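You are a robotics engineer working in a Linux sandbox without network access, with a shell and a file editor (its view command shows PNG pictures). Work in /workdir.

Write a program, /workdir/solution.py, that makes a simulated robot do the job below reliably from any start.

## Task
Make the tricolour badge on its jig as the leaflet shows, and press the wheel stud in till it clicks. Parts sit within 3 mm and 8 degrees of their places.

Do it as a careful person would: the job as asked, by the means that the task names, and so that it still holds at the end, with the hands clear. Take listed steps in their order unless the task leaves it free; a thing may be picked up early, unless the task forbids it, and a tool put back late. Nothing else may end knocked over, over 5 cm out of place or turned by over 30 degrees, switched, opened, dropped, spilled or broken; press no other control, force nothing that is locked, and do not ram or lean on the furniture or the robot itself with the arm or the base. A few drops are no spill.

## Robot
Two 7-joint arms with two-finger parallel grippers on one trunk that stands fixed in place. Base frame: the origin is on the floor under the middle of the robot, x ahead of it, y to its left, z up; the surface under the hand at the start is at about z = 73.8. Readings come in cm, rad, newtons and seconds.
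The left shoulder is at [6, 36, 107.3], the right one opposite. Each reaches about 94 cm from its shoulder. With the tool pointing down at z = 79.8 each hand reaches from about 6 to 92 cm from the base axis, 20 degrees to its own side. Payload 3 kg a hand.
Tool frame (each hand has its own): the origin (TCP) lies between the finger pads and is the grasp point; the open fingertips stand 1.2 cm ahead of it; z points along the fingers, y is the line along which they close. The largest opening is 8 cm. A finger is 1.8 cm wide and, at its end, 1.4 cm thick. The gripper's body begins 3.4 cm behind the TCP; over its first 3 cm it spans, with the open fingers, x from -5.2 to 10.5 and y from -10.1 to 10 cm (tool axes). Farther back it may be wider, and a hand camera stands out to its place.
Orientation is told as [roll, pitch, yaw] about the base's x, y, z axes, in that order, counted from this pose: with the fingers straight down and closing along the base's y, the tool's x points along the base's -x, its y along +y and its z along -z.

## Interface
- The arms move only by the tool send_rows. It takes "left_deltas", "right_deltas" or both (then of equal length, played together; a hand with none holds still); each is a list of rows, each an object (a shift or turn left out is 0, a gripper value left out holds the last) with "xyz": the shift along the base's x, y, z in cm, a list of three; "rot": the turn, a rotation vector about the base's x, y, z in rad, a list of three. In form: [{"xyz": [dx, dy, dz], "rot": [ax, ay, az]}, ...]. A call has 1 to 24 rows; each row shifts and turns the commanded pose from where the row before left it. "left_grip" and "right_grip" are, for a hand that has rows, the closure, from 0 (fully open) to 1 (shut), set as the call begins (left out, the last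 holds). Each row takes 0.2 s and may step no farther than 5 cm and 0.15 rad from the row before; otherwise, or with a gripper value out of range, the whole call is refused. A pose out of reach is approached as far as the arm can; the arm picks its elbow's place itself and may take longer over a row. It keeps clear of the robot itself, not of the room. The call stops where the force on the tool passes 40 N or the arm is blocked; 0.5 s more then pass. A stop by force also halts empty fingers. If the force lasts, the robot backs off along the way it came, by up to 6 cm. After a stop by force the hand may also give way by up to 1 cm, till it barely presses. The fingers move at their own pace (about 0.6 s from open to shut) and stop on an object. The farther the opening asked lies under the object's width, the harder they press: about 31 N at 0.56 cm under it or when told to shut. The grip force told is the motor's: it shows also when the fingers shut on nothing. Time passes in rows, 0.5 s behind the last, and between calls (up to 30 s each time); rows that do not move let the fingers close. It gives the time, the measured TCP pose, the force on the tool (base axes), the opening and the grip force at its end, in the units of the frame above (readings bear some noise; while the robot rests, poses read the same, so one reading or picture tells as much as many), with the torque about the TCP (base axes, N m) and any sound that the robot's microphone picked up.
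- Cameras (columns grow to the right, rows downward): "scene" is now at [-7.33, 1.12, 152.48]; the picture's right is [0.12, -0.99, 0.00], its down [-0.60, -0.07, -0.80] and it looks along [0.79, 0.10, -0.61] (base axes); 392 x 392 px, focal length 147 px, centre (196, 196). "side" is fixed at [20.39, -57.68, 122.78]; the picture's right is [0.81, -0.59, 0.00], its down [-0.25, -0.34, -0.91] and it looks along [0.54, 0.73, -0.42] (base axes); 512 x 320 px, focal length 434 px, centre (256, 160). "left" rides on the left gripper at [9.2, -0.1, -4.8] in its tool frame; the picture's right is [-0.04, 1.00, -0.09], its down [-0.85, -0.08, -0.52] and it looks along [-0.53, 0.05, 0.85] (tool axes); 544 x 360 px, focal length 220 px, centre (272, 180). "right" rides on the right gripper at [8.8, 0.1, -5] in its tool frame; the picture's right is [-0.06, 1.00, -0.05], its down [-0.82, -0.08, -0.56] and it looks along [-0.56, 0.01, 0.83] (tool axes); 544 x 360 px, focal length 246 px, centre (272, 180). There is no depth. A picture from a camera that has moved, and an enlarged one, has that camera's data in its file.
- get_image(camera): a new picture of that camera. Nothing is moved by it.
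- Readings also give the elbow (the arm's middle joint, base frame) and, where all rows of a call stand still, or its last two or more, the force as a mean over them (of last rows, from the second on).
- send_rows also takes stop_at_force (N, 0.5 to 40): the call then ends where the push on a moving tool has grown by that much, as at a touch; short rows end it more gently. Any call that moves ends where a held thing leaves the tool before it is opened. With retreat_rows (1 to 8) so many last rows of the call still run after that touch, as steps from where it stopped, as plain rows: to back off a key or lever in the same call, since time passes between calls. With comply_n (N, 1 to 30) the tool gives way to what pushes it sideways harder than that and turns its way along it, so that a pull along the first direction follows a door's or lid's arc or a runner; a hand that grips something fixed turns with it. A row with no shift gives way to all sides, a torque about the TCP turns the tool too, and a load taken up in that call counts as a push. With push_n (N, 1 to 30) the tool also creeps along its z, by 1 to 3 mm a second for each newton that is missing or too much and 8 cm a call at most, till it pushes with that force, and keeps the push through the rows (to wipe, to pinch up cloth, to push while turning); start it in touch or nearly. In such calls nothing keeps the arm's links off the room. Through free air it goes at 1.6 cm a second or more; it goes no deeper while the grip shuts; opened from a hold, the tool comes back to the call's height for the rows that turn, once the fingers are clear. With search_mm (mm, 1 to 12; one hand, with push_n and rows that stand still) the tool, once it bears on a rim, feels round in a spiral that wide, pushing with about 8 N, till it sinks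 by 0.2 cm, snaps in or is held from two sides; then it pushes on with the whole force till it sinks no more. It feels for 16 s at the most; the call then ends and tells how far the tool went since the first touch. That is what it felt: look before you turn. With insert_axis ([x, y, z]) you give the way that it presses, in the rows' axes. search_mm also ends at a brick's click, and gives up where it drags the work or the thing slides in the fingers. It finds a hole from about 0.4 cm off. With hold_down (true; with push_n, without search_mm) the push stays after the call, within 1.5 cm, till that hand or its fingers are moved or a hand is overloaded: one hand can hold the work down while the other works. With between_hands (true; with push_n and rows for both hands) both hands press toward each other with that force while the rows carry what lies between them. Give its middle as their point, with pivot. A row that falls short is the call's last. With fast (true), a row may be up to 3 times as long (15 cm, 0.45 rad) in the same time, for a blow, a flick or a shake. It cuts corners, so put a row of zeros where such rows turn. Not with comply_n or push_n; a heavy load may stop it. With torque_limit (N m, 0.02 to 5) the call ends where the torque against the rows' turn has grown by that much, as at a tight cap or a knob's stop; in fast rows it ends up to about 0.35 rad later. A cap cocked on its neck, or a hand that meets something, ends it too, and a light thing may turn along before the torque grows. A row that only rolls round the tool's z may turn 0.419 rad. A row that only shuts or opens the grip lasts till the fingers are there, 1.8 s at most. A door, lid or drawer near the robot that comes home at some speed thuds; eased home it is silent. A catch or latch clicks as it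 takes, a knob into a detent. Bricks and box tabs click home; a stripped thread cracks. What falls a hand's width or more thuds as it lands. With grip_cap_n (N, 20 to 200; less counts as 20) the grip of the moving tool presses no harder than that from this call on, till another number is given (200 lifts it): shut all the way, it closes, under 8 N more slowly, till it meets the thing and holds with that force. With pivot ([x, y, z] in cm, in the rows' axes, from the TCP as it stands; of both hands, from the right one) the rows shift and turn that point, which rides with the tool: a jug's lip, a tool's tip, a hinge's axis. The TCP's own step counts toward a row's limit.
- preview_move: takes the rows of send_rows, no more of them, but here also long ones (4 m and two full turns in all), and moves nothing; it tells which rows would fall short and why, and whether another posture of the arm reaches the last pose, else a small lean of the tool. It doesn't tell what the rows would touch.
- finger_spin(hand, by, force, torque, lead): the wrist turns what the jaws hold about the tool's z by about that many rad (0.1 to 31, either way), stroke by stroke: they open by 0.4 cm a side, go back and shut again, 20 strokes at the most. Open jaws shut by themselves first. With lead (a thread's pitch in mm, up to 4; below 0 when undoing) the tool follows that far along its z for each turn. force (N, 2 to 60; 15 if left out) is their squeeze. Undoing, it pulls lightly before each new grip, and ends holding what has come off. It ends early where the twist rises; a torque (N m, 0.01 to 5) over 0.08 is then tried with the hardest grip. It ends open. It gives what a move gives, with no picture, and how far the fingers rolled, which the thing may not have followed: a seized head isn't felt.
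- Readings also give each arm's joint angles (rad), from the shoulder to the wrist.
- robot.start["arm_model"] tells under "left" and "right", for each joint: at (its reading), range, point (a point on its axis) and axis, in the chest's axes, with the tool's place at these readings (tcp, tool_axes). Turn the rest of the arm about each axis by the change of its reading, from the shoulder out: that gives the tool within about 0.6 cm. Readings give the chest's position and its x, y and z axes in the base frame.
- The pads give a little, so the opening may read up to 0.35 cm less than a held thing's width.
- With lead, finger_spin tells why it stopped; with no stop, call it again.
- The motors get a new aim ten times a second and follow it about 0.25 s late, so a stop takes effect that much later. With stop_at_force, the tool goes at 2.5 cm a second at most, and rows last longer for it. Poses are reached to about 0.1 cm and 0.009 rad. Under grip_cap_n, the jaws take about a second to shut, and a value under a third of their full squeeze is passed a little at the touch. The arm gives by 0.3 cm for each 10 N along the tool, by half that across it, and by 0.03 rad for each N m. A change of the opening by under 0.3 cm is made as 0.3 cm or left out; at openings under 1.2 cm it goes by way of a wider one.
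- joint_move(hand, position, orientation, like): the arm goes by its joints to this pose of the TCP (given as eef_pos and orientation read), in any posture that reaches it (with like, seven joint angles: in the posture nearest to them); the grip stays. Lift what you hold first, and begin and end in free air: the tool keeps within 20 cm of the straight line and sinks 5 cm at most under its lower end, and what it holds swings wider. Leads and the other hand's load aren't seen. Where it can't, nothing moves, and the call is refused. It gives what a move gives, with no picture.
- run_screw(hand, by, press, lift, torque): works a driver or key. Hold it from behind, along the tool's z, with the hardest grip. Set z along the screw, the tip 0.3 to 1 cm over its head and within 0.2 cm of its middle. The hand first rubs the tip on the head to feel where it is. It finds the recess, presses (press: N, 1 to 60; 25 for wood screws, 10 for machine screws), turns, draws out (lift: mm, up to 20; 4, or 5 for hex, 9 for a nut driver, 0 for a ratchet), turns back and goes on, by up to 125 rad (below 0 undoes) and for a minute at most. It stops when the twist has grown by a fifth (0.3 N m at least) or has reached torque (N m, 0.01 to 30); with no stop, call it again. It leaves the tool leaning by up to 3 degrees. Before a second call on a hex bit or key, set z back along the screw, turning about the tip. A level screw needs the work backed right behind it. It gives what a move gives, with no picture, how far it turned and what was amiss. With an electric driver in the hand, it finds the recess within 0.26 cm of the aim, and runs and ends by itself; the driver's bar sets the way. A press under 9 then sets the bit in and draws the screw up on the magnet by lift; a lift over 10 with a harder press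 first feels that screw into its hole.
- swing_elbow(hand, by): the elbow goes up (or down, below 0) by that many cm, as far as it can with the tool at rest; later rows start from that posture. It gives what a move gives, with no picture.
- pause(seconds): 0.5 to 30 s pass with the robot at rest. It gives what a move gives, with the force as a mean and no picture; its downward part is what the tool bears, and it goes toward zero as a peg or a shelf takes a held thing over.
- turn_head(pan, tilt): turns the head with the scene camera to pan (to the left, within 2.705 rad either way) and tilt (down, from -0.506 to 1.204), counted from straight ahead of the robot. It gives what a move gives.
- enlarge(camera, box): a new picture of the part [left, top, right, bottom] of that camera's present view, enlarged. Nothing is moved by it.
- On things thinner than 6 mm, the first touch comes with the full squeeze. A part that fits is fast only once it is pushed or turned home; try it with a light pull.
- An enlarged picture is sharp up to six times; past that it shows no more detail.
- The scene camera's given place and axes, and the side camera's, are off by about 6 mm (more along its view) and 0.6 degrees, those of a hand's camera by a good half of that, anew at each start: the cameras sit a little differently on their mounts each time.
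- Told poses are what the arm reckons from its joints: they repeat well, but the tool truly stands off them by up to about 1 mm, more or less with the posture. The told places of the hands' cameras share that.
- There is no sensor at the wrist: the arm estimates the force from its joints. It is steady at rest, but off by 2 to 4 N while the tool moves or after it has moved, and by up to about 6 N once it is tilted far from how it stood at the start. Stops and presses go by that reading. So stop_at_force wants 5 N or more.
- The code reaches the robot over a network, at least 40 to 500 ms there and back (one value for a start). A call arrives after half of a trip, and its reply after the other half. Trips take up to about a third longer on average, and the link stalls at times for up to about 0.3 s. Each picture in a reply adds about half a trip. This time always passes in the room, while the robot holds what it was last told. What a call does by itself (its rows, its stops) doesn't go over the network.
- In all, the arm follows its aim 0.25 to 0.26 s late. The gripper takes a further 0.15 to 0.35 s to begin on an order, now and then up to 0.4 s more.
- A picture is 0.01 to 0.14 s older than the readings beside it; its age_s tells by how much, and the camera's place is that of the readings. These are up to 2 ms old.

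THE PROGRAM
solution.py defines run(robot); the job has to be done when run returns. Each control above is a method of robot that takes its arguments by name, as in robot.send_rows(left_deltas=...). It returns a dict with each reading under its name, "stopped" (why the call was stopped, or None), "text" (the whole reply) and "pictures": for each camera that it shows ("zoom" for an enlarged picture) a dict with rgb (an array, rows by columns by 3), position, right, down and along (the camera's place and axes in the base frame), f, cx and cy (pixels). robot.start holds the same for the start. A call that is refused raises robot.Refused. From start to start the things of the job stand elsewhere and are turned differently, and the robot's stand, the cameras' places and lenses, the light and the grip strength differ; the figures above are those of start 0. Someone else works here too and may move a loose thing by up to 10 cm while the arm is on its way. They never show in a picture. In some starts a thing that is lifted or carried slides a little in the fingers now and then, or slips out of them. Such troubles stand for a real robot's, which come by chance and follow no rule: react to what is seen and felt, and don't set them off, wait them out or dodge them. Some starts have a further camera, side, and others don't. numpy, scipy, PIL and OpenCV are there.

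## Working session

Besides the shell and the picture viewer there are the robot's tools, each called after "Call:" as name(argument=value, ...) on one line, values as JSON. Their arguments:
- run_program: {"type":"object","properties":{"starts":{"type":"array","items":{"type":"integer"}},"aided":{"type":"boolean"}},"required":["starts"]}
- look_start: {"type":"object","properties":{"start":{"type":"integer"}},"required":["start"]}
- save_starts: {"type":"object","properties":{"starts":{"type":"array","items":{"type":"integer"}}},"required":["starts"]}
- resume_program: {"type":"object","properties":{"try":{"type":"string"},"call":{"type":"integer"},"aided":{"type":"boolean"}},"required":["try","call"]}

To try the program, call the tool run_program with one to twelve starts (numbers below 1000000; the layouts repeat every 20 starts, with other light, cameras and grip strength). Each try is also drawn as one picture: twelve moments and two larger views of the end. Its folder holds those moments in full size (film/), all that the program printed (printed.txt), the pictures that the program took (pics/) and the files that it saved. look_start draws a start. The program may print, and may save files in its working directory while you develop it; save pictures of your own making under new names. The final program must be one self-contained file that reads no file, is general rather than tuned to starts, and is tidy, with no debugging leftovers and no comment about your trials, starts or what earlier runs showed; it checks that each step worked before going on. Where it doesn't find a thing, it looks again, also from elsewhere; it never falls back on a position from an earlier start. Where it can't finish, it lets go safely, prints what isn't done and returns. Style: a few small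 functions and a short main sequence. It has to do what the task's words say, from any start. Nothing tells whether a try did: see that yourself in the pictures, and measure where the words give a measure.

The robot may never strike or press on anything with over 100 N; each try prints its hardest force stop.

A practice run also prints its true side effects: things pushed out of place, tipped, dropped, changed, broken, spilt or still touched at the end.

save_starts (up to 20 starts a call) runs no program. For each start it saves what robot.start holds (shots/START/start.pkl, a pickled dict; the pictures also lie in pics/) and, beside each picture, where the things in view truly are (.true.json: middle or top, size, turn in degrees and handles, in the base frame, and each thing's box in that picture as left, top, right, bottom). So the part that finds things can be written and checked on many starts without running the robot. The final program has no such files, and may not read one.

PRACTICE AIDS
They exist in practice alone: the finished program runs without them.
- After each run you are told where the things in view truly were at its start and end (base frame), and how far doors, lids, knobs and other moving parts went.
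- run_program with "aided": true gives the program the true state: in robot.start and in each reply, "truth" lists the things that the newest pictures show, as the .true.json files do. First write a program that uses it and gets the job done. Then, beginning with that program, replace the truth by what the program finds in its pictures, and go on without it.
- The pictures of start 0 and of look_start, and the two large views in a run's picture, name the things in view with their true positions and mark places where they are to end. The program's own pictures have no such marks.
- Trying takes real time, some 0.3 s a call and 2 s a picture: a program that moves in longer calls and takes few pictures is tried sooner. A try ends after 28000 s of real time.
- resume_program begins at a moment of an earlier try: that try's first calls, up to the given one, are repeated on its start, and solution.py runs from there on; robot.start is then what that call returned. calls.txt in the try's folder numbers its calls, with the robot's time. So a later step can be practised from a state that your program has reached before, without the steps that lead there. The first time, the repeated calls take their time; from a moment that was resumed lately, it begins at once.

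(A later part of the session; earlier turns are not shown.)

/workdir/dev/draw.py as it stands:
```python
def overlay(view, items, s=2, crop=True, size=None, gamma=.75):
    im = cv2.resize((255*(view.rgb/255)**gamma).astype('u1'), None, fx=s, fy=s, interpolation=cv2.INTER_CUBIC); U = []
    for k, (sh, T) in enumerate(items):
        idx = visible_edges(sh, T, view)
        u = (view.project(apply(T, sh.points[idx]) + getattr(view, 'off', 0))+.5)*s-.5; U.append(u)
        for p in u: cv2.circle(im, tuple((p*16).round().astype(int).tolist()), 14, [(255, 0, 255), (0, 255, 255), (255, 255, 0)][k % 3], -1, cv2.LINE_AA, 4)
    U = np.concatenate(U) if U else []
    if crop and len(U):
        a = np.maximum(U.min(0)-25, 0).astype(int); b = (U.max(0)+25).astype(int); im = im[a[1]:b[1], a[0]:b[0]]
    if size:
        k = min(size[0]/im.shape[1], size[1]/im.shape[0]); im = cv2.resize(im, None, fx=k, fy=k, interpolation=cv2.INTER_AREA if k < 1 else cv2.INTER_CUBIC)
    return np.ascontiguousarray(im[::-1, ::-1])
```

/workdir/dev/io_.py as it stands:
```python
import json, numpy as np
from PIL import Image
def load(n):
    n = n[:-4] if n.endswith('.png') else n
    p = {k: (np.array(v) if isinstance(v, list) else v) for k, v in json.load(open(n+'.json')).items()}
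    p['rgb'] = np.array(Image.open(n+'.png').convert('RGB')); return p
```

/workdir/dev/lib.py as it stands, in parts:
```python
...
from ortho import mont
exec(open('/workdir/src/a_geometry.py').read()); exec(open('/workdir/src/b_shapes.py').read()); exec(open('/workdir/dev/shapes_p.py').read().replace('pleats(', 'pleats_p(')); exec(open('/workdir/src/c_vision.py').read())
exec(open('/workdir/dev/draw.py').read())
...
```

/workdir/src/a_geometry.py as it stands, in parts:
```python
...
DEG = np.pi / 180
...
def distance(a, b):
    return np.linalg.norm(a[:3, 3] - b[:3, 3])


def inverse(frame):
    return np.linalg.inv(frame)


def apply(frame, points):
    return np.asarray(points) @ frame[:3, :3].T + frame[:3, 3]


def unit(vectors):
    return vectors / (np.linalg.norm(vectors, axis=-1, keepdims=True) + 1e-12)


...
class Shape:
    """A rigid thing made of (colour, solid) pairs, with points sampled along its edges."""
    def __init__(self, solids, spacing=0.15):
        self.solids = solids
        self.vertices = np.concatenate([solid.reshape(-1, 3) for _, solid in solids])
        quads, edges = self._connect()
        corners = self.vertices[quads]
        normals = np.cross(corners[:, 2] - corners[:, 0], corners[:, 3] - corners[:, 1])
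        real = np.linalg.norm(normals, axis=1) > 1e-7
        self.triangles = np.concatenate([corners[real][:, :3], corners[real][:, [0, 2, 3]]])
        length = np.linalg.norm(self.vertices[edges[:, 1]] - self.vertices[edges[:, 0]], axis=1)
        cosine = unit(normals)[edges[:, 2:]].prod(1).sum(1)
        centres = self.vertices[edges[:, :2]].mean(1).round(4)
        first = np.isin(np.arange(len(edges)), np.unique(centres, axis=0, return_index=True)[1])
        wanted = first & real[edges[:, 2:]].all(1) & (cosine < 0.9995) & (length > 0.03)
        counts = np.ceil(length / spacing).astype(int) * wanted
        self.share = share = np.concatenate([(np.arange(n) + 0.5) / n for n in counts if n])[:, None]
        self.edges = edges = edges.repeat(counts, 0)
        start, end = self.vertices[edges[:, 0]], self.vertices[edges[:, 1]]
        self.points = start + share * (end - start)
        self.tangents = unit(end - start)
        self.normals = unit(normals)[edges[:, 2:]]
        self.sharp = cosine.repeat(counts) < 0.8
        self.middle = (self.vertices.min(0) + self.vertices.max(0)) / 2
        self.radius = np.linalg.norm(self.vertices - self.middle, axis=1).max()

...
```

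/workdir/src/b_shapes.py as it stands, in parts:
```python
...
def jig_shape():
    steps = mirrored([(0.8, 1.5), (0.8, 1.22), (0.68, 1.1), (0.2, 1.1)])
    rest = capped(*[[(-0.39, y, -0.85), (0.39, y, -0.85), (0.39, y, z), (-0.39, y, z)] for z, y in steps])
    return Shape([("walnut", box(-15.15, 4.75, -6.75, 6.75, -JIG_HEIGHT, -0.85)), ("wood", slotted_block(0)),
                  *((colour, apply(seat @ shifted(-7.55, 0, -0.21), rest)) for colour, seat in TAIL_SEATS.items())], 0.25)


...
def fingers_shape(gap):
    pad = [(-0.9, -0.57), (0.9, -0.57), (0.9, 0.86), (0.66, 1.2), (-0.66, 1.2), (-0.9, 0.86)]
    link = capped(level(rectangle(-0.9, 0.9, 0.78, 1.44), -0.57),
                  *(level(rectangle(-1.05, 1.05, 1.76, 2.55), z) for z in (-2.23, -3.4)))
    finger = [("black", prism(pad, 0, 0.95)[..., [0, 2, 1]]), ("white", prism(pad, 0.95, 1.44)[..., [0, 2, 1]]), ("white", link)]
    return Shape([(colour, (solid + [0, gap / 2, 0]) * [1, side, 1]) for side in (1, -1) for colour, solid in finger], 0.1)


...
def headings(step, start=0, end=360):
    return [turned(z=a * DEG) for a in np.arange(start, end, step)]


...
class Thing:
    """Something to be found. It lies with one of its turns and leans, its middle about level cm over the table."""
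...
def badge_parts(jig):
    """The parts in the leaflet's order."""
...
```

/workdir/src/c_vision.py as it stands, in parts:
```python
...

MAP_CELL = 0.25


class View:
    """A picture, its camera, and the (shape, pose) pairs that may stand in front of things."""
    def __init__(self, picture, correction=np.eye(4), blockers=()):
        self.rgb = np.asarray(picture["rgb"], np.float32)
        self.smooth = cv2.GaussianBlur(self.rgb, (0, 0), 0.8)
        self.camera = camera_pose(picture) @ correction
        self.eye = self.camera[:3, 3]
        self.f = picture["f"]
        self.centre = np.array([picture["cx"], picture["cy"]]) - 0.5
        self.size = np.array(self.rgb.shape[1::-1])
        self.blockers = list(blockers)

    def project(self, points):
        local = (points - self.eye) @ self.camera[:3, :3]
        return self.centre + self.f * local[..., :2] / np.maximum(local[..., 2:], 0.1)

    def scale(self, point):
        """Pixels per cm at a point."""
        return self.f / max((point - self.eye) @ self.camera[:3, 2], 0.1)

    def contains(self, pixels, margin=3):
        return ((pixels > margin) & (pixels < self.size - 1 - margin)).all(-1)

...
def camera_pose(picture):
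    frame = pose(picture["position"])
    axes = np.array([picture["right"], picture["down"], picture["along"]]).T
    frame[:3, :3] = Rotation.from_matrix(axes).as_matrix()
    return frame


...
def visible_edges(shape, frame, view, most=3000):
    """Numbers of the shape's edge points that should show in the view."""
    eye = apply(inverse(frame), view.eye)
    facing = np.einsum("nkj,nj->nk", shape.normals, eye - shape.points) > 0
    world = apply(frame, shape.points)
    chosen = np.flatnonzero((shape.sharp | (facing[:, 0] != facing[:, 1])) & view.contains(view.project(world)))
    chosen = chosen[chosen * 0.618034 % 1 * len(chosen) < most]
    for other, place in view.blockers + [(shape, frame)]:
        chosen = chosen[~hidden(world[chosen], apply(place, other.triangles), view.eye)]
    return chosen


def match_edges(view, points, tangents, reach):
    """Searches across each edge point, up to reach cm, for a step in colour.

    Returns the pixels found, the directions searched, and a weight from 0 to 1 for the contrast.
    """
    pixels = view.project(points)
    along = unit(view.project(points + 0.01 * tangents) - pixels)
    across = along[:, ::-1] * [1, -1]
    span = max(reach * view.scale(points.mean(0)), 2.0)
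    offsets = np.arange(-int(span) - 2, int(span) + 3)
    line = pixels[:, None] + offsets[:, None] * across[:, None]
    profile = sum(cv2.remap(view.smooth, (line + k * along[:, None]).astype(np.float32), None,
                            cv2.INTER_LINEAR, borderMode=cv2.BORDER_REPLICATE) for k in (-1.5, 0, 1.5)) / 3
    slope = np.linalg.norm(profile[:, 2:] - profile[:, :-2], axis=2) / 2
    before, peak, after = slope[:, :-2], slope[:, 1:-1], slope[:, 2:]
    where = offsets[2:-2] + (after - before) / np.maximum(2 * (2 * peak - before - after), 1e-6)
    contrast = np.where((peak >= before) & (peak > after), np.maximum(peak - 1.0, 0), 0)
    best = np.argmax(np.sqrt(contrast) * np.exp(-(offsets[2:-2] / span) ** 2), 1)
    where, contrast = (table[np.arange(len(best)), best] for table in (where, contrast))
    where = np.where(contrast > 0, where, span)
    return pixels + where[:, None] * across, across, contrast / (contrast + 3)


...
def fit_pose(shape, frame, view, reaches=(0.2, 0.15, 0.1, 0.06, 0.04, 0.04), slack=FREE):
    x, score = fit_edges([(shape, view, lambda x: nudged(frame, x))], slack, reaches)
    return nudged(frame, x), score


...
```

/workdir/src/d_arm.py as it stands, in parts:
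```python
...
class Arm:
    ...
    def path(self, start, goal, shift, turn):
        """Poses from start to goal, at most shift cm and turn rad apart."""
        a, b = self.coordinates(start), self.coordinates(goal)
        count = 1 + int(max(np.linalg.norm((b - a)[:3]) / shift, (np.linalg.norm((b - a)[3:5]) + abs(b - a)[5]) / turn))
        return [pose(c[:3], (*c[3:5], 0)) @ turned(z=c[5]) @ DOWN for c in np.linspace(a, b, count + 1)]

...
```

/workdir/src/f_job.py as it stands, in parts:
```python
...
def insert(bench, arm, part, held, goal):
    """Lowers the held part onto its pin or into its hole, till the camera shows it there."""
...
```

View /workdir/runs/006_start21/o065.jpg

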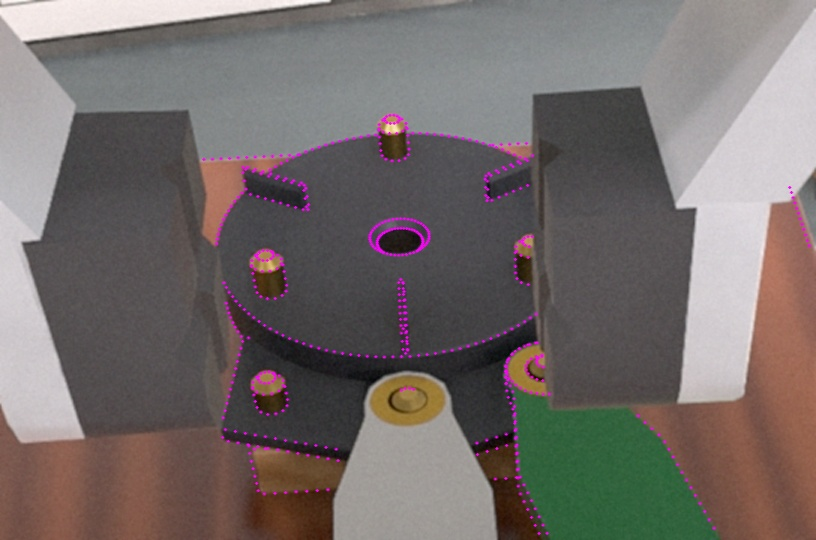

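```bash
cd /workdir && python - <<'E'
import json,glob
for s in (0,1,2,3,4,5):
    f=sorted(glob.glob(f'shots/{s}/pics/*scene*.true.json'))[0]
    d=json.load(open(f))
    L=d if isinstance(d,list) else d.get('things',d)
    if s==0: print(json.dumps(L[0] if isinstance(L,list) else L)[:600])
    print(s,[(t['name'],t.get('size')) for t in L])
E
tail -5 runs/006_start21/printed.txt | cut -c1-3000
```

```text
{"name": "badge back", "centre": [79.6, 25.0, 75.9], "size": [5.4, 6.7, 1.9], "yaw": -149.0, "tilt": 4, "foot_top_z": [74.6, 77.1], "box": [175, 202, 184, 208]}
0 [('badge back', [5.4, 6.7, 1.9]), ('badge tail', [2.0, 10.5, 0.3]), ('badge tail', [2.0, 10.5, 0.3]), ('badge tail', [2.0, 10.5, 0.3]), ('pleated fan', [6.8, 3.2, 0.7]), ('pleated fan', [6.8, 3.2, 0.7]), ('pleated fan', [6.8, 3.2, 0.7]), ('large rosette', [5.6, 5.6, 1.2]), ('small rosette', [3.8, 3.8, 1.2]), ('wheel stud', [2.4, 2.4, 3.4]), ('rosette board', [19.0, 21.5, 3.7]), ('white t-shirt', None), ('laundry tray', [22.0, 28.0, 5.5]), ('badge jig', [13.6, 20.0, 4.3]), ('tail board', [15.0, 21.5, 1.8])]
1 [('badge back', [5.4, 6.7, 1.9]), ('badge tail', [2.0, 10.5, 0.3]), ('badge tail', [2.0, 10.5, 0.3]), ('badge tail', [2.0, 10.5, 0.3]), ('pleated fan', [6.8, 3.2, 0.7]), ('pleated fan', [6.8, 3.2, 0.7]), ('pleated fan', [6.8, 3.2, 0.7]), ('large rosette', [5.6, 5.6, 1.2]), ('small rosette', [3.8, 3.8, 1.2]), ('wheel stud', [2.4, 2.4, 3.4]), ('tail board', [15.0, 21.5, 1.8]), ('rosette board', [19.0, 21.5, 3.7]), ('badge jig', [13.6, 20.0, 4.3]), ('white t-shirt', None), ('laundry tray', [22.0, 28.0, 5.5]), ('flag', None)]
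2 [('badge back', [5.4, 6.7, 1.9]), ('badge tail', [2.0, 10.5, 0.3]), ('badge tail', [2.0, 10.5, 0.3]), ('badge tail', [2.0, 10.5, 0.3]), ('pleated fan', [6.8, 3.2, 0.7]), ('pleated fan', [6.8, 3.2, 0.7]), ('pleated fan', [6.8, 3.2, 0.7]), ('large rosette', [5.6, 5.6, 1.2]), ('small rosette', [3.8, 3.8, 1.2]), ('wheel stud', [2.4, 2.4, 3.4]), ('rosette board', [19.0, 21.5, 3.7]), ('tail board', [15.0, 21.5, 1.8]), ('badge jig', [13.6, 20.0, 4.3]), ('white t-shirt', None), ('laundry tray', [22.0, 28.0, 5.5]), ('badge leaflet', [42.0, 19.3, 26.5])]
3 [('badge back', [5.4, 6.7, 1.9]), ('badge tail', [2.0, 10.5, 0.3]), ('badge tail', [2.0, 10.5, 0.3]), ('badge tail', [2.0, 10.5, 0.3]), ('pleated fan', [6.8, 3.2, 0.7]), ('pleated fan', [6.8, 3.2, 0.7]), ('pleated fan', [6.8, 3.2, 0.7]), ('large rosette', [5.6, 5.6, 1.2]), ('small rosette', [3.8, 3.8, 1.2]), ('wheel stud', [2.4, 2.4, 3.4]), ('rosette board', [19.0, 21.5, 3.7]), ('tail board', [15.0, 21.5, 1.8]), ('badge jig', [13.6, 20.0, 4.3]), ('badge leaflet', [42.0, 19.3, 26.5]), ('white t-shirt', None), ('flag', None)]
4 [('badge back', [5.4, 6.7, 1.9]), ('badge tail', [2.0, 10.5, 0.3]), ('badge tail', [2.0, 10.5, 0.3]), ('badge tail', [2.0, 10.5, 0.3]), ('pleated fan', [6.8, 3.2, 0.7]), ('pleated fan', [6.8, 3.2, 0.7]), ('pleated fan', [6.8, 3.2, 0.7]), ('large rosette', [5.6, 5.6, 1.2]), ('small rosette', [3.8, 3.8, 1.2]), ('wheel stud', [2.4, 2.4, 3.4]), ('rosette board', [19.0, 21.5, 3.7]), ('tail board', [15.0, 21.5, 1.8]), ('white t-shirt', None), ('badge jig', [13.6, 20.0, 4.3]), ('laundry tray', [22.0, 28.0, 5.5])]
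5 [('badge back', [5.4, 6.7, 1.9]), ('badge tail', [2.0, 10.5, 0.3]), ('badge tail', [2.0, 10.5, 0.3]), ('badge tail', [2.0, 10.5, 0.3]), ('pleated fan', [6.8, 3.2, 0.7]), ('pleated fan', [6.8, 3.2, 0.7]), ('pleated fan', [6.8, 3.2, 0.7]), ('large rosette', [5.6, 5.6, 1.2]), ('small rosette', [3.8, 3.8, 1.2]), ('wheel stud', [2.4, 2.4, 3.4]), ('tail board', [15.0, 21.5, 1.8]), ('badge jig', [13.6, 20.0, 4.3]), ('badge leaflet', [42.0, 19.3, 26.5]), ('rosette board', [19.0, 21.5, 3.7]), ('white t-shirt', None), ('laundry tray', [22.0, 28.0, 5.5])]
PLAN none white tail
white tail: no hand can get at it; trying again
     [200] t=244.4 left 1 rows {'grip_cap_n': 20, 'left_grip': 0.10125000000000006} -> [ 51.95   3.54 100.6 ] F [-0.5, 1.0, 0.6] gap 7.22  
Not done: the white tail isn't in its place.
real 230 cpu 27
```

View /workdir/runs/006_start21/o066.jpg

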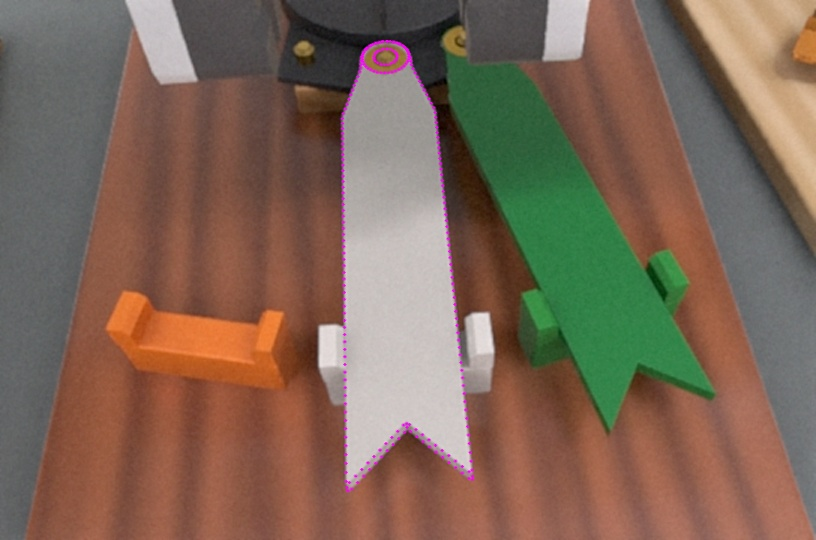

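```bash
cd /workdir && ls runs/006_start21/pics | grep zoom | head -8; sed -n 1,12p runs/006_start21/calls.txt | cut -c1-200; cat > dev/replay.py <<'E'
import os; os.environ['OPENBLAS_NUM_THREADS']='1'
import sys, pickle, glob
sys.path.insert(0, '/workdir/dev')
from io_ import load
from ortho import mont
for _f in sorted(glob.glob('/workdir/src/*.py')): exec(open(_f).read())
exec(open('/workdir/dev/draw.py').read())
np.set_printoptions(suppress=True, linewidth=200, precision=2)
JIG = Thing("jig", jig_shape(), "walnut", headings(3)); PARTS = {p.name: p for p in badge_parts(JIG)}
def get(run):
    d = glob.glob(f'/workdir/runs/{run}*')[0]
    log = {e['n']: e for e in pickle.load(open(d+'/log.pkl', 'rb'))}
    pics = sorted(glob.glob(d+'/pics/*_zoom.png'))
    for e in log.values(): e['dir'] = d
    return log
def shape_of(e, name=None):
    name = name or e['name']
    if name == 'jig':
        return Shape(jig_shape().solids + [(c, apply(o, s)) for n, o in e['on_jig'][1:] for c, s in PARTS[n].shape.solids])
    return {'tail board': tail_board_shape, 'rosette board': rosette_board_shape}[name]() if 'board' in name else PARTS[name].shape
def view_of(e):
    pic = load(f"{e['dir']}/pics/{e['call']+1:03d}_zoom.png")
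    v = View(pic, inverse(camera_pose(pic)) @ e['cam'], [(fingers_shape(e['gap']), e['tool'])] + [(shape_of(e, n), f) for n, f in e['extra'] if n != '?'])
    assert distance(camera_pose(pic), e['cam']) < 2.5
    return v
E
cat > dev/t1.py <<'E'
exec(open('/workdir/dev/replay.py').read())
L = get('006')
for g in (1, 1.5, 2.2, 3):
    print('gamma', g)
    for n in (58, 66, 68, 69, 50, 51, 59, 15, 46, 33):
        e = L[n]; v = view_of(e)
        v.smooth = cv2.GaussianBlur((120/g*(v.rgb/120)**g).astype(np.float32), (0, 0), 0.8)
        T, s = fit_pose(shape_of(e), e['T'], v)
        T, s = fit_pose(shape_of(e), T, v)
        print('  ', n, e['name'], T[:3, 3], apply(T, (-8, 0, 0))[2].round(2), round(np.arccos(T[2, 2])/DEG, 1), round(s, 2), 'px/cm', round(v.scale(T[:3,3])))
E
python dev/t1.py
```

```text
003_zoom.json
003_zoom.png
007_zoom.json
007_zoom.png
009_zoom.json
009_zoom.png
010_zoom.json
010_zoom.png
1 0.9 s send_rows
2 2.6 s send_rows
3 2.8 s enlarge
4 4.0 s send_rows
5 6.4 s send_rows
6 6.6 s enlarge
7 10.3 s send_rows
8 10.5 s enlarge
9 11.1 s enlarge
10 15.9 s send_rows
11 19.0 s send_rows
12 19.2 s enlarge
gamma 1Traceback (most recent call last):
  File "/workdir/dev/t1.py", line 6, in <module>
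    e = L[n]; v = view_of(e)
                  ~~~~~~~^^^
  File "<string>", line 22, in view_of
  File "/workdir/dev/io_.py", line 5, in load
    p = {k: (np.array(v) if isinstance(v, list) else v) for k, v in json.load(open(n+'.json')).items()}
                                                                              ~~~~^^^^^^^^^^^
FileNotFoundError: [Errno 2] No such file or directory: '/workdir/runs/006_start21/pics/145_zoom.json'
```

```bash
cd /workdir && sed -i "s/e\['call'\]+1:03d/e['call']:03d/" dev/replay.py && ls runs/006_start21/pics | grep zoom.png | tr '\n' ' '; grep -c . runs/006_start21/calls.txt; python dev/t1.py
```

```text
003_zoom.png 007_zoom.png 009_zoom.png 010_zoom.png 014_zoom.png 015_zoom.png 016_zoom.png 018_zoom.png 019_zoom.png 020_zoom.png 021_zoom.png 023_zoom.png 024_zoom.png 025_zoom.png 026_zoom.png 031_zoom.png 032_zoom.png 033_zoom.png 034_zoom.png 035_zoom.png 036_zoom.png 042_zoom.png 049_zoom.png 050_zoom.png 053_zoom.png 054_zoom.png 057_zoom.png 060_zoom.png 061_zoom.png 063_zoom.png 064_zoom.png 068_zoom.png 070_zoom.png 071_zoom.png 073_zoom.png 074_zoom.png 078_zoom.png 083_zoom.png 084_zoom.png 089_zoom.png 096_zoom.png 097_zoom.png 100_zoom.png 101_zoom.png 104_zoom.png 107_zoom.png 108_zoom.png 110_zoom.png 111_zoom.png 115_zoom.png 118_zoom.png 119_zoom.png 124_zoom.png 125_zoom.png 134_zoom.png 142_zoom.png 146_zoom.png 151_zoom.png 158_zoom.png 159_zoom.png 161_zoom.png 162_zoom.png 166_zoom.png 169_zoom.png 170_zoom.png 175_zoom.png 182_zoom.png 183_zoom.png 185_zoom.png 186_zoom.png 189_zoom.png 192_zoom.png 193_zoom.png 198_zoom.png 202_zoom.png 203_zoom.png 208_zoom.png 209_zoom.png 213_zoom.png 214_zoom.png 219_zoom.png 220_zoom.png 224_zoom.png 225_zoom.png 230_zoom.png 231_zoom.png 202
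gamma 1Traceback (most recent call last):
  File "/workdir/dev/t1.py", line 6, in <module>
    e = L[n]; v = view_of(e)
                  ~~~~~~~^^^
  File "<string>", line 22, in view_of
  File "/workdir/dev/io_.py", line 5, in load
    p = {k: (np.array(v) if isinstance(v, list) else v) for k, v in json.load(open(n+'.json')).items()}
                                                                              ~~~~^^^^^^^^^^^
FileNotFoundError: [Errno 2] No such file or directory: '/workdir/runs/006_start21/pics/144_zoom.json'
```

```bash
cd /workdir && python - <<'E'
s=open('dev/replay.py').read()
s=s.replace("    for e in log.values(): e['dir'] = d\n","""    pics.sort(key=lambda p: int(os.path.basename(p).split('_')[0]))
    calls = [int(l.split()[0]) for l in open(d+'/calls.txt') if 'enlarge' in l]
    for e in log.values(): e['dir'] = d; e['file'] = pics[e['look']-1] if 'look' in e else pics[calls.index(e['call'])]
""").replace("""load(f"{e['dir']}/pics/{e['call']:03d}_zoom.png")""","load(e['file'])")
open('dev/replay.py','w').write(s)
E
python dev/t1.py
```

```text
gamma 1
   58 green tail [65.69  0.55 78.38] 78.42 0.3 0.78 px/cm 29
   66 white tail [65.61  2.54 78.5 ] 78.56 0.5 0.81 px/cm 29
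   68 white tail [65.49  2.44 78.7 ] 78.67 5.1 0.77 px/cm 23
   69 white tail [65.48  2.45 78.68] 78.64 5.8 0.78 px/cm 22
   50 green tail [46.23  4.09 74.56] 74.62 0.6 0.7 px/cm 38
   51 green tail [46.24  4.1  74.63] 74.63 0.1 0.75 px/cm 29
   59 white tail [65.63 22.18 76.52] 76.52 0.3 0.77 px/cm 29
   15 white tail [65.56 22.11 76.65] 76.78 1.5 0.76 px/cm 25
   46 back [68.98  1.73 78.12] 78.15 0.3 0.59 px/cm 42
   33 back [68.92  1.64 78.15] 78.2 0.4 0.52 px/cm 29
gamma 1.5
   58 green tail [65.69  0.55 78.38] 78.43 0.3 0.73 px/cm 29
   66 white tail [65.64  2.54 78.47] 78.52 0.5 0.82 px/cm 29
   68 white tail [65.59  2.44 78.57] 78.51 5.1 0.78 px/cm 22
   69 white tail [65.59  2.45 78.55] 78.46 5.7 0.78 px/cm 22
   50 green tail [46.23  4.11 74.6 ] 74.64 0.4 0.63 px/cm 39
   51 green tail [46.23  4.08 74.65] 74.66 0.1 0.7 px/cm 29
   59 white tail [65.64 22.18 76.5 ] 76.5 0.3 0.78 px/cm 29
   15 white tail [65.59 22.11 76.6 ] 76.72 1.6 0.77 px/cm 25
   46 back [68.97  1.73 78.13] 78.17 0.3 0.53 px/cm 42
   33 back [68.9   1.64 78.17] 78.23 0.4 0.48 px/cm 29
gamma 2.2
   58 green tail [65.68  0.55 78.38] 78.43 0.4 0.63 px/cm 29
   66 white tail [65.66  2.53 78.44] 78.47 0.5 0.81 px/cm 29
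   68 white tail [65.7   2.44 78.44] 78.32 5.0 0.78 px/cm 22
   69 white tail [65.7   2.45 78.42] 78.28 5.5 0.79 px/cm 22
   50 green tail [46.24  4.12 74.62] 74.66 0.3 0.52 px/cm 39
   51 green tail [46.22  4.06 74.67] 74.69 0.2 0.61 px/cm 29
   59 white tail [65.65 22.18 76.49] 76.48 0.4 0.78 px/cm 29
   15 white tail [65.62 22.11 76.51] 76.67 1.8 0.76 px/cm 25
   46 back [68.97  1.73 78.14] 78.18 0.3 0.42 px/cm 43
   33 back [68.88  1.64 78.22] 78.27 0.4 0.39 px/cm 29
gamma 3
   58 green tail [65.68  0.54 78.37] 78.43 0.8 0.5 px/cm 29
   66 white tail [65.68  2.53 78.41] 78.43 0.4 0.79 px/cm 29
   68 white tail [65.79  2.44 78.32] 78.17 5.3 0.78 px/cm 22
   69 white tail [65.79  2.45 78.31] 78.12 5.6 0.79 px/cm 22
   50 green tail [46.23  4.13 74.63] 74.67 0.5 0.4 px/cm 39
   51 green tail [46.22  4.06 74.67] 74.7 0.3 0.49 px/cm 29
   59 white tail [65.66 22.18 76.47] 76.47 0.3 0.78 px/cm 29
   15 white tail [65.64 22.12 76.43] 76.6 1.8 0.75 px/cm 25
   46 back [68.96  1.73 78.15] 78.19 0.3 0.32 px/cm 43
   33 back [68.85  1.64 78.26] 78.32 0.5 0.29 px/cm 29
```

```bash
cd /workdir && python - <<'E'
s=open('src/c_vision.py').read()
s=s.replace("self.smooth = cv2.GaussianBlur(self.rgb, (0, 0), 0.8)","self.light = cv2.GaussianBlur(self.rgb ** GAMMA, (0, 0), 0.8)")
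s=s.replace("MAP_CELL = 0.25\n","GAMMA = 2.2\nMAP_CELL = 0.25\n")
s=s.replace("cv2.remap(view.smooth,","cv2.remap(view.light,")
s=s.replace("    slope = np.linalg.norm(profile[:, 2:] - profile[:, :-2], axis=2) / 2\n","    slope, step = (np.linalg.norm(p[:, 2:] - p[:, :-2], axis=2) / 2 for p in (profile, profile ** (1 / GAMMA)))\n")
s=s.replace("np.maximum(peak - 1.0, 0), 0)","np.maximum(step[:, 1:-1] - 1.0, 0), 0)")
s=s.replace('''    facing = np.einsum("nkj,nj->nk", shape.normals, eye - shape.points) > 0
    world = apply(frame, shape.points)
    chosen = np.flatnonzero((shape.sharp | (facing[:, 0] != facing[:, 1])) & view.contains(view.project(world)))
''','''    world = apply(frame, shape.points)
    widths = np.einsum("nkj,nj->nk", shape.faces, unit(eye - shape.points)) * view.scale(world.mean(0))
    outline, crease = widths.prod(1) < 0, shape.sharp & (abs(widths).min(1) > NARROW)
    chosen = np.flatnonzero((outline | crease) & view.contains(view.project(world)))
''')
s=s.replace("GAMMA = 2.2\n","GAMMA = 2.2\nNARROW = 3.0\n")
open('src/c_vision.py','w').write(s)
s=open('src/a_geometry.py').read()
s=s.replace('''        self.normals = unit(normals)[edges[:, 2:]]
''','''        widths = 2 * np.linalg.norm(np.cross(corners.mean(1)[edges[:, 2:]] - start[:, None], self.tangents[:, None]), axis=2)
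        self.faces = unit(normals)[edges[:, 2:]] * widths[..., None]
''')
open('src/a_geometry.py','w').write(s)
E
cat > dev/t1.py <<'E'
exec(open('/workdir/dev/replay.py').read())
L = get('006')
for NARROW in (0, 2, 3, 5):
    print('narrow', NARROW)
    for n in (58, 66, 68, 69, 64, 56, 50, 51, 59, 15, 46, 33, 44, 43, 45, 6, 9, 10, 11):
        e = L[n]; v = view_of(e)
        T, s = fit_pose(shape_of(e), e['T'], v)
        T, s = fit_pose(shape_of(e), T, v)
        print('  ', n, e['name'], T[:3, 3], apply(T, (-8, 0, 0))[2].round(2), round(np.arccos(T[2, 2])/DEG, 1), round(s, 2), 'was', round(max(e['scores']),2), 'px/cm', round(v.scale(T[:3,3])))
E
python dev/t1.py
```

```text
narrow 0
   58 green tail [65.68  0.55 78.38] 78.43 0.4 0.74 was 0.78 px/cm 29
   66 white tail [65.66  2.53 78.44] 78.47 0.5 0.82 was 0.81 px/cm 29
   68 white tail [65.7   2.44 78.44] 78.32 5.0 0.78 was 0.77 px/cm 22
   69 white tail [65.7   2.45 78.42] 78.28 5.6 0.78 was 0.78 px/cm 22
   64 white tail [65.68  2.55 78.45] 79.13 4.9 0.82 was 0.81 px/cm 37
   56 green tail [65.72  0.54 78.43] 79.11 4.9 0.71 was 0.74 px/cm 37
   50 green tail [46.24  4.13 74.63] 74.67 0.2 0.64 was 0.7 px/cm 39
   51 green tail [46.22  4.06 74.67] 74.69 0.2 0.73 was 0.75 px/cm 29
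   59 white tail [65.65 22.18 76.48] 76.48 0.4 0.77 was 0.77 px/cm 29
   15 white tail [65.62 22.11 76.52] 76.65 1.6 0.76 was 0.72 px/cm 25
   46 back [68.96  1.73 78.14] 78.18 0.3 0.6 was 0.59 px/cm 43
   33 back [68.88  1.64 78.22] 78.27 0.4 0.52 was 0.52 px/cm 29
   44 back [68.98  1.74 78.17] 78.16 0.1 0.66 was 0.65 px/cm 52
   43 jig [69.05  1.7  78.1 ] 78.08 0.2 0.85 was 0.87 px/cm 40
   45 jig [69.04  1.71 78.1 ] 78.18 0.7 0.59 was 0.64 px/cm 36
   6 fan [ 55.61 -11.02  76.49] 76.52 0.3 0.57 was 0.59 px/cm 45
   9 large rosette [ 53.54 -23.97  76.07] 76.1 0.2 0.57 was 0.56 px/cm 37
   10 small rosette [ 65.42 -21.59  76.54] 76.56 0.2 0.56 was 0.56 px/cm 38
   11 wheel stud [ 70.72 -28.5   75.77] 83.26 69.9 0.6 was 0.62 px/cm 34
narrow 2
   58 green tail [65.68  0.55 78.38] 78.43 0.4 0.75 was 0.78 px/cm 29
   66 white tail [65.66  2.53 78.44] 78.47 0.5 0.84 was 0.81 px/cm 29
   68 white tail [65.76  2.43 78.36] 78.22 1.5 0.8 was 0.77 px/cm 22
   69 white tail [65.75  2.44 78.36] 78.18 1.6 0.8 was 0.78 px/cm 22
   64 white tail [65.69  2.55 78.46] 79.13 4.9 0.84 was 0.81 px/cm 37
   56 green tail [65.72  0.54 78.43] 79.11 4.9 0.71 was 0.74 px/cm 37
   50 green tail [46.24  4.12 74.61] 74.66 0.4 0.68 was 0.7 px/cm 39
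   51 green tail [46.22  4.06 74.67] 74.69 0.2 0.73 was 0.75 px/cm 29
   59 white tail [65.65 22.18 76.49] 76.48 0.4 0.8 was 0.77 px/cm 29
   15 white tail [65.55 22.12 76.49] 76.81 3.5 0.74 was 0.72 px/cm 25
   46 back [68.97  1.73 78.14] 78.17 0.3 0.62 was 0.59 px/cm 43
   33 back [68.89  1.64 78.2 ] 78.24 0.3 0.53 was 0.52 px/cm 29
   44 back [68.98  1.74 78.17] 78.16 0.1 0.67 was 0.65 px/cm 52
   43 jig [69.05  1.7  78.1 ] 78.08 0.2 0.85 was 0.87 px/cm 40
   45 jig [69.04  1.71 78.1 ] 78.18 0.7 0.59 was 0.64 px/cm 36
   6 fan [ 55.63 -11.02  76.47] 76.5 0.2 0.58 was 0.59 px/cm 45
   9 large rosette [ 53.54 -23.96  76.07] 76.05 0.2 0.57 was 0.56 px/cm 37
   10 small rosette [ 65.44 -21.59  76.51] 76.53 0.2 0.59 was 0.56 px/cm 38
   11 wheel stud [ 70.72 -28.5   75.78] 83.27 69.8 0.66 was 0.62 px/cm 34
narrow 3
   58 green tail [65.68  0.55 78.38] 78.44 0.6 0.75 was 0.78 px/cm 29
   66 white tail [65.66  2.53 78.44] 78.47 0.7 0.84 was 0.81 px/cm 29
   68 white tail [65.75  2.43 78.37] 78.23 1.9 0.79 was 0.77 px/cm 22
   69 white tail [65.74  2.44 78.36] 78.19 1.9 0.8 was 0.78 px/cm 22
   64 white tail [65.69  2.55 78.46] 79.13 4.9 0.84 was 0.81 px/cm 37
   56 green tail [65.72  0.54 78.43] 79.11 4.9 0.71 was 0.74 px/cm 37
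   50 green tail [46.24  4.13 74.61] 74.67 0.4 0.71 was 0.7 px/cm 39
   51 green tail [46.22  4.06 74.67] 74.69 0.2 0.73 was 0.75 px/cm 29
   59 white tail [65.62 22.18 76.5 ] 76.53 0.5 0.79 was 0.77 px/cm 29
   15 white tail [65.59 22.12 76.43] 76.73 2.7 0.78 was 0.72 px/cm 25
   46 back [68.97  1.73 78.14] 78.17 0.3 0.63 was 0.59 px/cm 43
   33 back [68.9   1.64 78.18] 78.22 0.4 0.59 was 0.52 px/cm 29
   44 back [68.98  1.74 78.17] 78.16 0.1 0.67 was 0.65 px/cm 52
   43 jig [69.05  1.7  78.1 ] 78.08 0.2 0.85 was 0.87 px/cm 40
   45 jig [69.04  1.71 78.1 ] 78.18 0.7 0.59 was 0.64 px/cm 36
   6 fan [ 55.63 -11.02  76.47] 76.51 0.2 0.58 was 0.59 px/cm 45
   9 large rosette [ 53.54 -23.96  76.07] 76.05 0.2 0.57 was 0.56 px/cm 37
   10 small rosette [ 65.44 -21.59  76.51] 76.54 0.2 0.6 was 0.56 px/cm 38
   11 wheel stud [ 70.72 -28.5   75.78] 83.26 69.8 0.66 was 0.62 px/cm 34
narrow 5
   58 green tail [65.69  0.55 78.37] 78.44 0.6 0.75 was 0.78 px/cm 29
   66 white tail [65.66  2.53 78.44] 78.47 0.6 0.84 was 0.81 px/cm 29
   68 white tail [65.64  2.42 78.52] 78.54 7.5 0.83 was 0.77 px/cm 22
   69 white tail [65.6   2.43 78.55] 78.58 8.0 0.84 was 0.78 px/cm 22
   64 white tail [65.69  2.55 78.46] 79.13 4.8 0.85 was 0.81 px/cm 37
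   56 green tail [65.72  0.54 78.43] 79.11 4.9 0.71 was 0.74 px/cm 37
   50 green tail [46.24  4.13 74.61] 74.67 0.4 0.71 was 0.7 px/cm 39
   51 green tail [46.22  4.06 74.67] 74.69 0.2 0.73 was 0.75 px/cm 29
   59 white tail [65.77 22.18 76.35] 76.51 1.4 0.76 was 0.77 px/cm 29
   15 white tail [65.58 22.12 76.42] 76.73 2.8 0.81 was 0.72 px/cm 25
   46 back [68.97  1.73 78.13] 78.16 0.2 0.64 was 0.59 px/cm 42
   33 back [68.91  1.64 78.17] 78.18 0.3 0.58 was 0.52 px/cm 29
   44 back [68.98  1.74 78.17] 78.16 0.1 0.67 was 0.65 px/cm 52
   43 jig [69.05  1.7  78.1 ] 78.08 0.2 0.85 was 0.87 px/cm 40
   45 jig [69.04  1.71 78.1 ] 78.18 0.7 0.59 was 0.64 px/cm 36
   6 fan [ 55.63 -11.02  76.47] 76.51 0.3 0.6 was 0.59 px/cm 45
   9 large rosette [ 53.54 -23.96  76.08] 76.09 0.1 0.58 was 0.56 px/cm 37
   10 small rosette [ 65.43 -21.59  76.52] 76.55 0.3 0.62 was 0.56 px/cm 38
   11 wheel stud [ 70.77 -28.52  75.72] 83.19 69.9 0.67 was 0.62 px/cm 34
```

```bash
cd /workdir && sed -i 's/NARROW = 3.0/NARROW = 2.5/' src/c_vision.py && cat > solution.py <<'E'
def run(robot):
    print(robot.start["text"])
    r = robot.send_rows(left_deltas=[{}, {}], push_n=8, search_mm=3, insert_axis=[0, 0, -1])
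    print(r["text"])
    r = robot.enlarge(camera="left", box=[150, 100, 394, 262])
    r = robot.send_rows(left_deltas=[{}], left_grip=0.25)
    print(r["text"])
    r = robot.enlarge(camera="left", box=[150, 100, 394, 262])
E
```

```text
(no output)
```

Call:
resume_program(try="006_start21", call=64)

```text
start 21: the program ran to its end; ended at 86 s after 4 calls; force stops 0; side effects: none; picture: runs/007_start21/film.png
truly, at the start (base frame, cm): badge back middle [75.0, 15.2, 76.5], turned -134.0 degrees; badge tail middle [59.7, 17.3, 76.6], turned -98.0 degrees; badge tail middle [61.0, 22.5, 76.6], turned -93.0 degrees; badge tail middle [60.8, 27.1, 76.6], turned 75.0 degrees; pleated fan middle [58.0, -11.2, 76.8], turned -96.0 degrees; pleated fan middle [64.8, -11.8, 76.8], turned -96.0 degrees; pleated fan middle [71.5, -12.5, 76.8], turned -96.0 degrees; large rosette middle [53.5, -23.9, 76.1], turned -59.0 degrees; small rosette middle [65.4, -21.6, 76.6], turned 120.0 degrees; wheel stud middle [70.0, -28.0, 75.4], turned 159.0 degrees; rosette board middle [64.4, -16.6, 76.5], turned -96.0 degrees; tail board middle [65.1, 21.4, 75.5], turned -97.0 degrees; badge jig middle [64.0, 3.0, 76.8], turned -103.0 degrees; white t-shirt middle [66.6, -54.8, 78.5], its own corners (two of the hem, then the upper outer ends) [[67.0, -48.6, 75.2], [67.0, -54.9, 75.2], [56.9, -58.0, 75.1], [74.7, -50.5, 75.1]], the middle of its top edge [65.6, -63.8, 75.4], 19% lying open; laundry tray middle [66.0, -54.6, 77.4], turned -94.0 degrees
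truly, at the end (base frame, cm): badge back middle [68.5, 2.0, 78.4], turned -104.0 degrees; badge tail middle [59.7, 17.3, 76.6], turned -98.0 degrees; badge tail middle [61.0, 22.5, 76.6], turned -93.0 degrees; badge tail middle [60.8, 27.1, 76.6], turned 75.0 degrees; pleated fan middle [58.0, -11.2, 76.8], turned -96.0 degrees; pleated fan middle [64.8, -11.8, 76.8], turned -96.0 degrees; pleated fan middle [71.5, -12.5, 76.8], turned -96.0 degrees; large rosette middle [53.5, -23.9, 76.1], turned -59.0 degrees; small rosette middle [65.4, -21.6, 76.6], turned 120.0 degrees; wheel stud middle [70.0, -28.0, 75.4], turned 159.0 degrees; badge jig middle [64.0, 3.0, 76.8], turned -103.0 degrees; rosette board middle [64.4, -16.6, 76.5], turned -96.0 degrees; tail board middle [65.1, 21.4, 75.5], turned -97.0 degrees; badge leaflet middle [92.9, -0.4, 87.9], turned -94.0 degrees; white t-shirt middle [66.6, -54.8, 78.5], its own corners (two of the hem, then the upper outer ends) [[67.0, -48.6, 75.2], [67.0, -54.9, 75.2], [56.9, -58.0, 75.1], [74.7, -50.5, 75.1]], the middle of its top edge [65.6, -63.8, 75.4], 19% lying open; laundry tray middle [66.0, -54.6, 77.4], turned -94.0 degrees
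 0.4, -0.1]
right_ft_torque: [-0.03, 0.12, 0.09]
right_finger_gap: 7.99
right_grasp_force: 0.0
right_joint angles: [0.012, -0.515, -0.094, 2.576, -0.052, 1.077, -0.045]
right_elbow: [-2.39, -36.89, 138.88]
left joints allow a turn about the tool's z of: [4.712, -1.92]
chest position: [0.02, 0.01, 107.31]
chest axes: [[1.0, 0.0, 0.0], [0.0, 1.0, 0.0], [0.0, 0.0, 1.0]]
head pan, tilt: [-0.18, 0.609]
stopped in row 7 (left hand): the force on the tool changed by as much as was asked; the commanded pose now lies on the row's line, as far along as the tool got
time: 83.7
left_eef_pos: [68.86, 1.76, 79.21]
left_orientation: [0.021, -0.225, -0.009]
left_ft_force: [0.1, 0.4, 1.6]
left_mean force: [-1.45, 1.44, 5.65]
left_ft_torque: [-0.14, 0.1, -0.08]
left_finger_gap: 5.18
left_grasp_force: 20.9
left_joint angles: [0.623, 0.826, -0.126, 1.649, -0.089, 0.489, 0.614]
left_elbow: [30.0, 20.1, 122.7]
right_eef_pos: [44.1, -39.4, 107.25]
right_orientation: [0.0, 0.0, -0.002]
right_ft_force: [1.4, 0.4, -0.2]
right_mean force: [1.42, 0.39, -0.13]
right_ft_torque: [-0.04, 0.13, 0.09]
right_finger_gap: 7.99
right_grasp_force: 0.0
right_joint angles: [0.012, -0.515, -0.094, 2.576, -0.052, 1.077, -0.045]
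right_elbow: [-2.39, -36.89, 138.88]
left joints allow a turn about the tool's z of: [4.712, -1.92]
the left tool went since the first touch: [-0.06, 0.07, -0.56]
chest position: [0.02, 0.01, 107.31]
chest axes: [[1.0, 0.0, 0.0], [0.0, 1.0, 0.0], [0.0, 0.0, 1.0]]
head pan, tilt: [-0.18, 0.609]
stopped in row 2 (left hand): it sank and bears again, or is held from two sides; the commanded pose is now the measured one
time: 85.3
left_eef_pos: [68.85, 1.75, 79.21]
left_orientation: [0.021, -0.227, -0.009]
left_ft_force: [-0.1, 0.3, 1.1]
left_mean force: [-0.1, 0.26, 1.2]
left_ft_torque: [-0.13, 0.11, -0.08]
left_finger_gap: 5.99
left_grasp_force: 0.1
left_joint angles: [0.623, 0.826, -0.126, 1.649, -0.089, 0.489, 0.614]
left_elbow: [30.0, 20.0, 122.71]
right_eef_pos: [44.1, -39.4, 107.25]
right_orientation: [0.0, 0.0, -0.002]
right_ft_force: [1.3, 0.4, -0.2]
right_mean force: [1.35, 0.37, -0.11]
right_ft_torque: [-0.03, 0.12, 0.09]
right_finger_gap: 7.99
right_grasp_force: 0.0
right_joint angles: [0.012, -0.515, -0.094, 2.576, -0.052, 1.077, -0.045]
right_elbow: [-2.39, -36.89, 138.88]
left joints allow a turn about the tool's z of: [4.712, -1.92]
chest position: [0.02, 0.01, 107.31]
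chest axes: [[1.0, 0.0, 0.0], [0.0, 1.0, 0.0], [0.0, 0.0, 1.0]]
head pan, tilt: [-0.18, 0.609]
```

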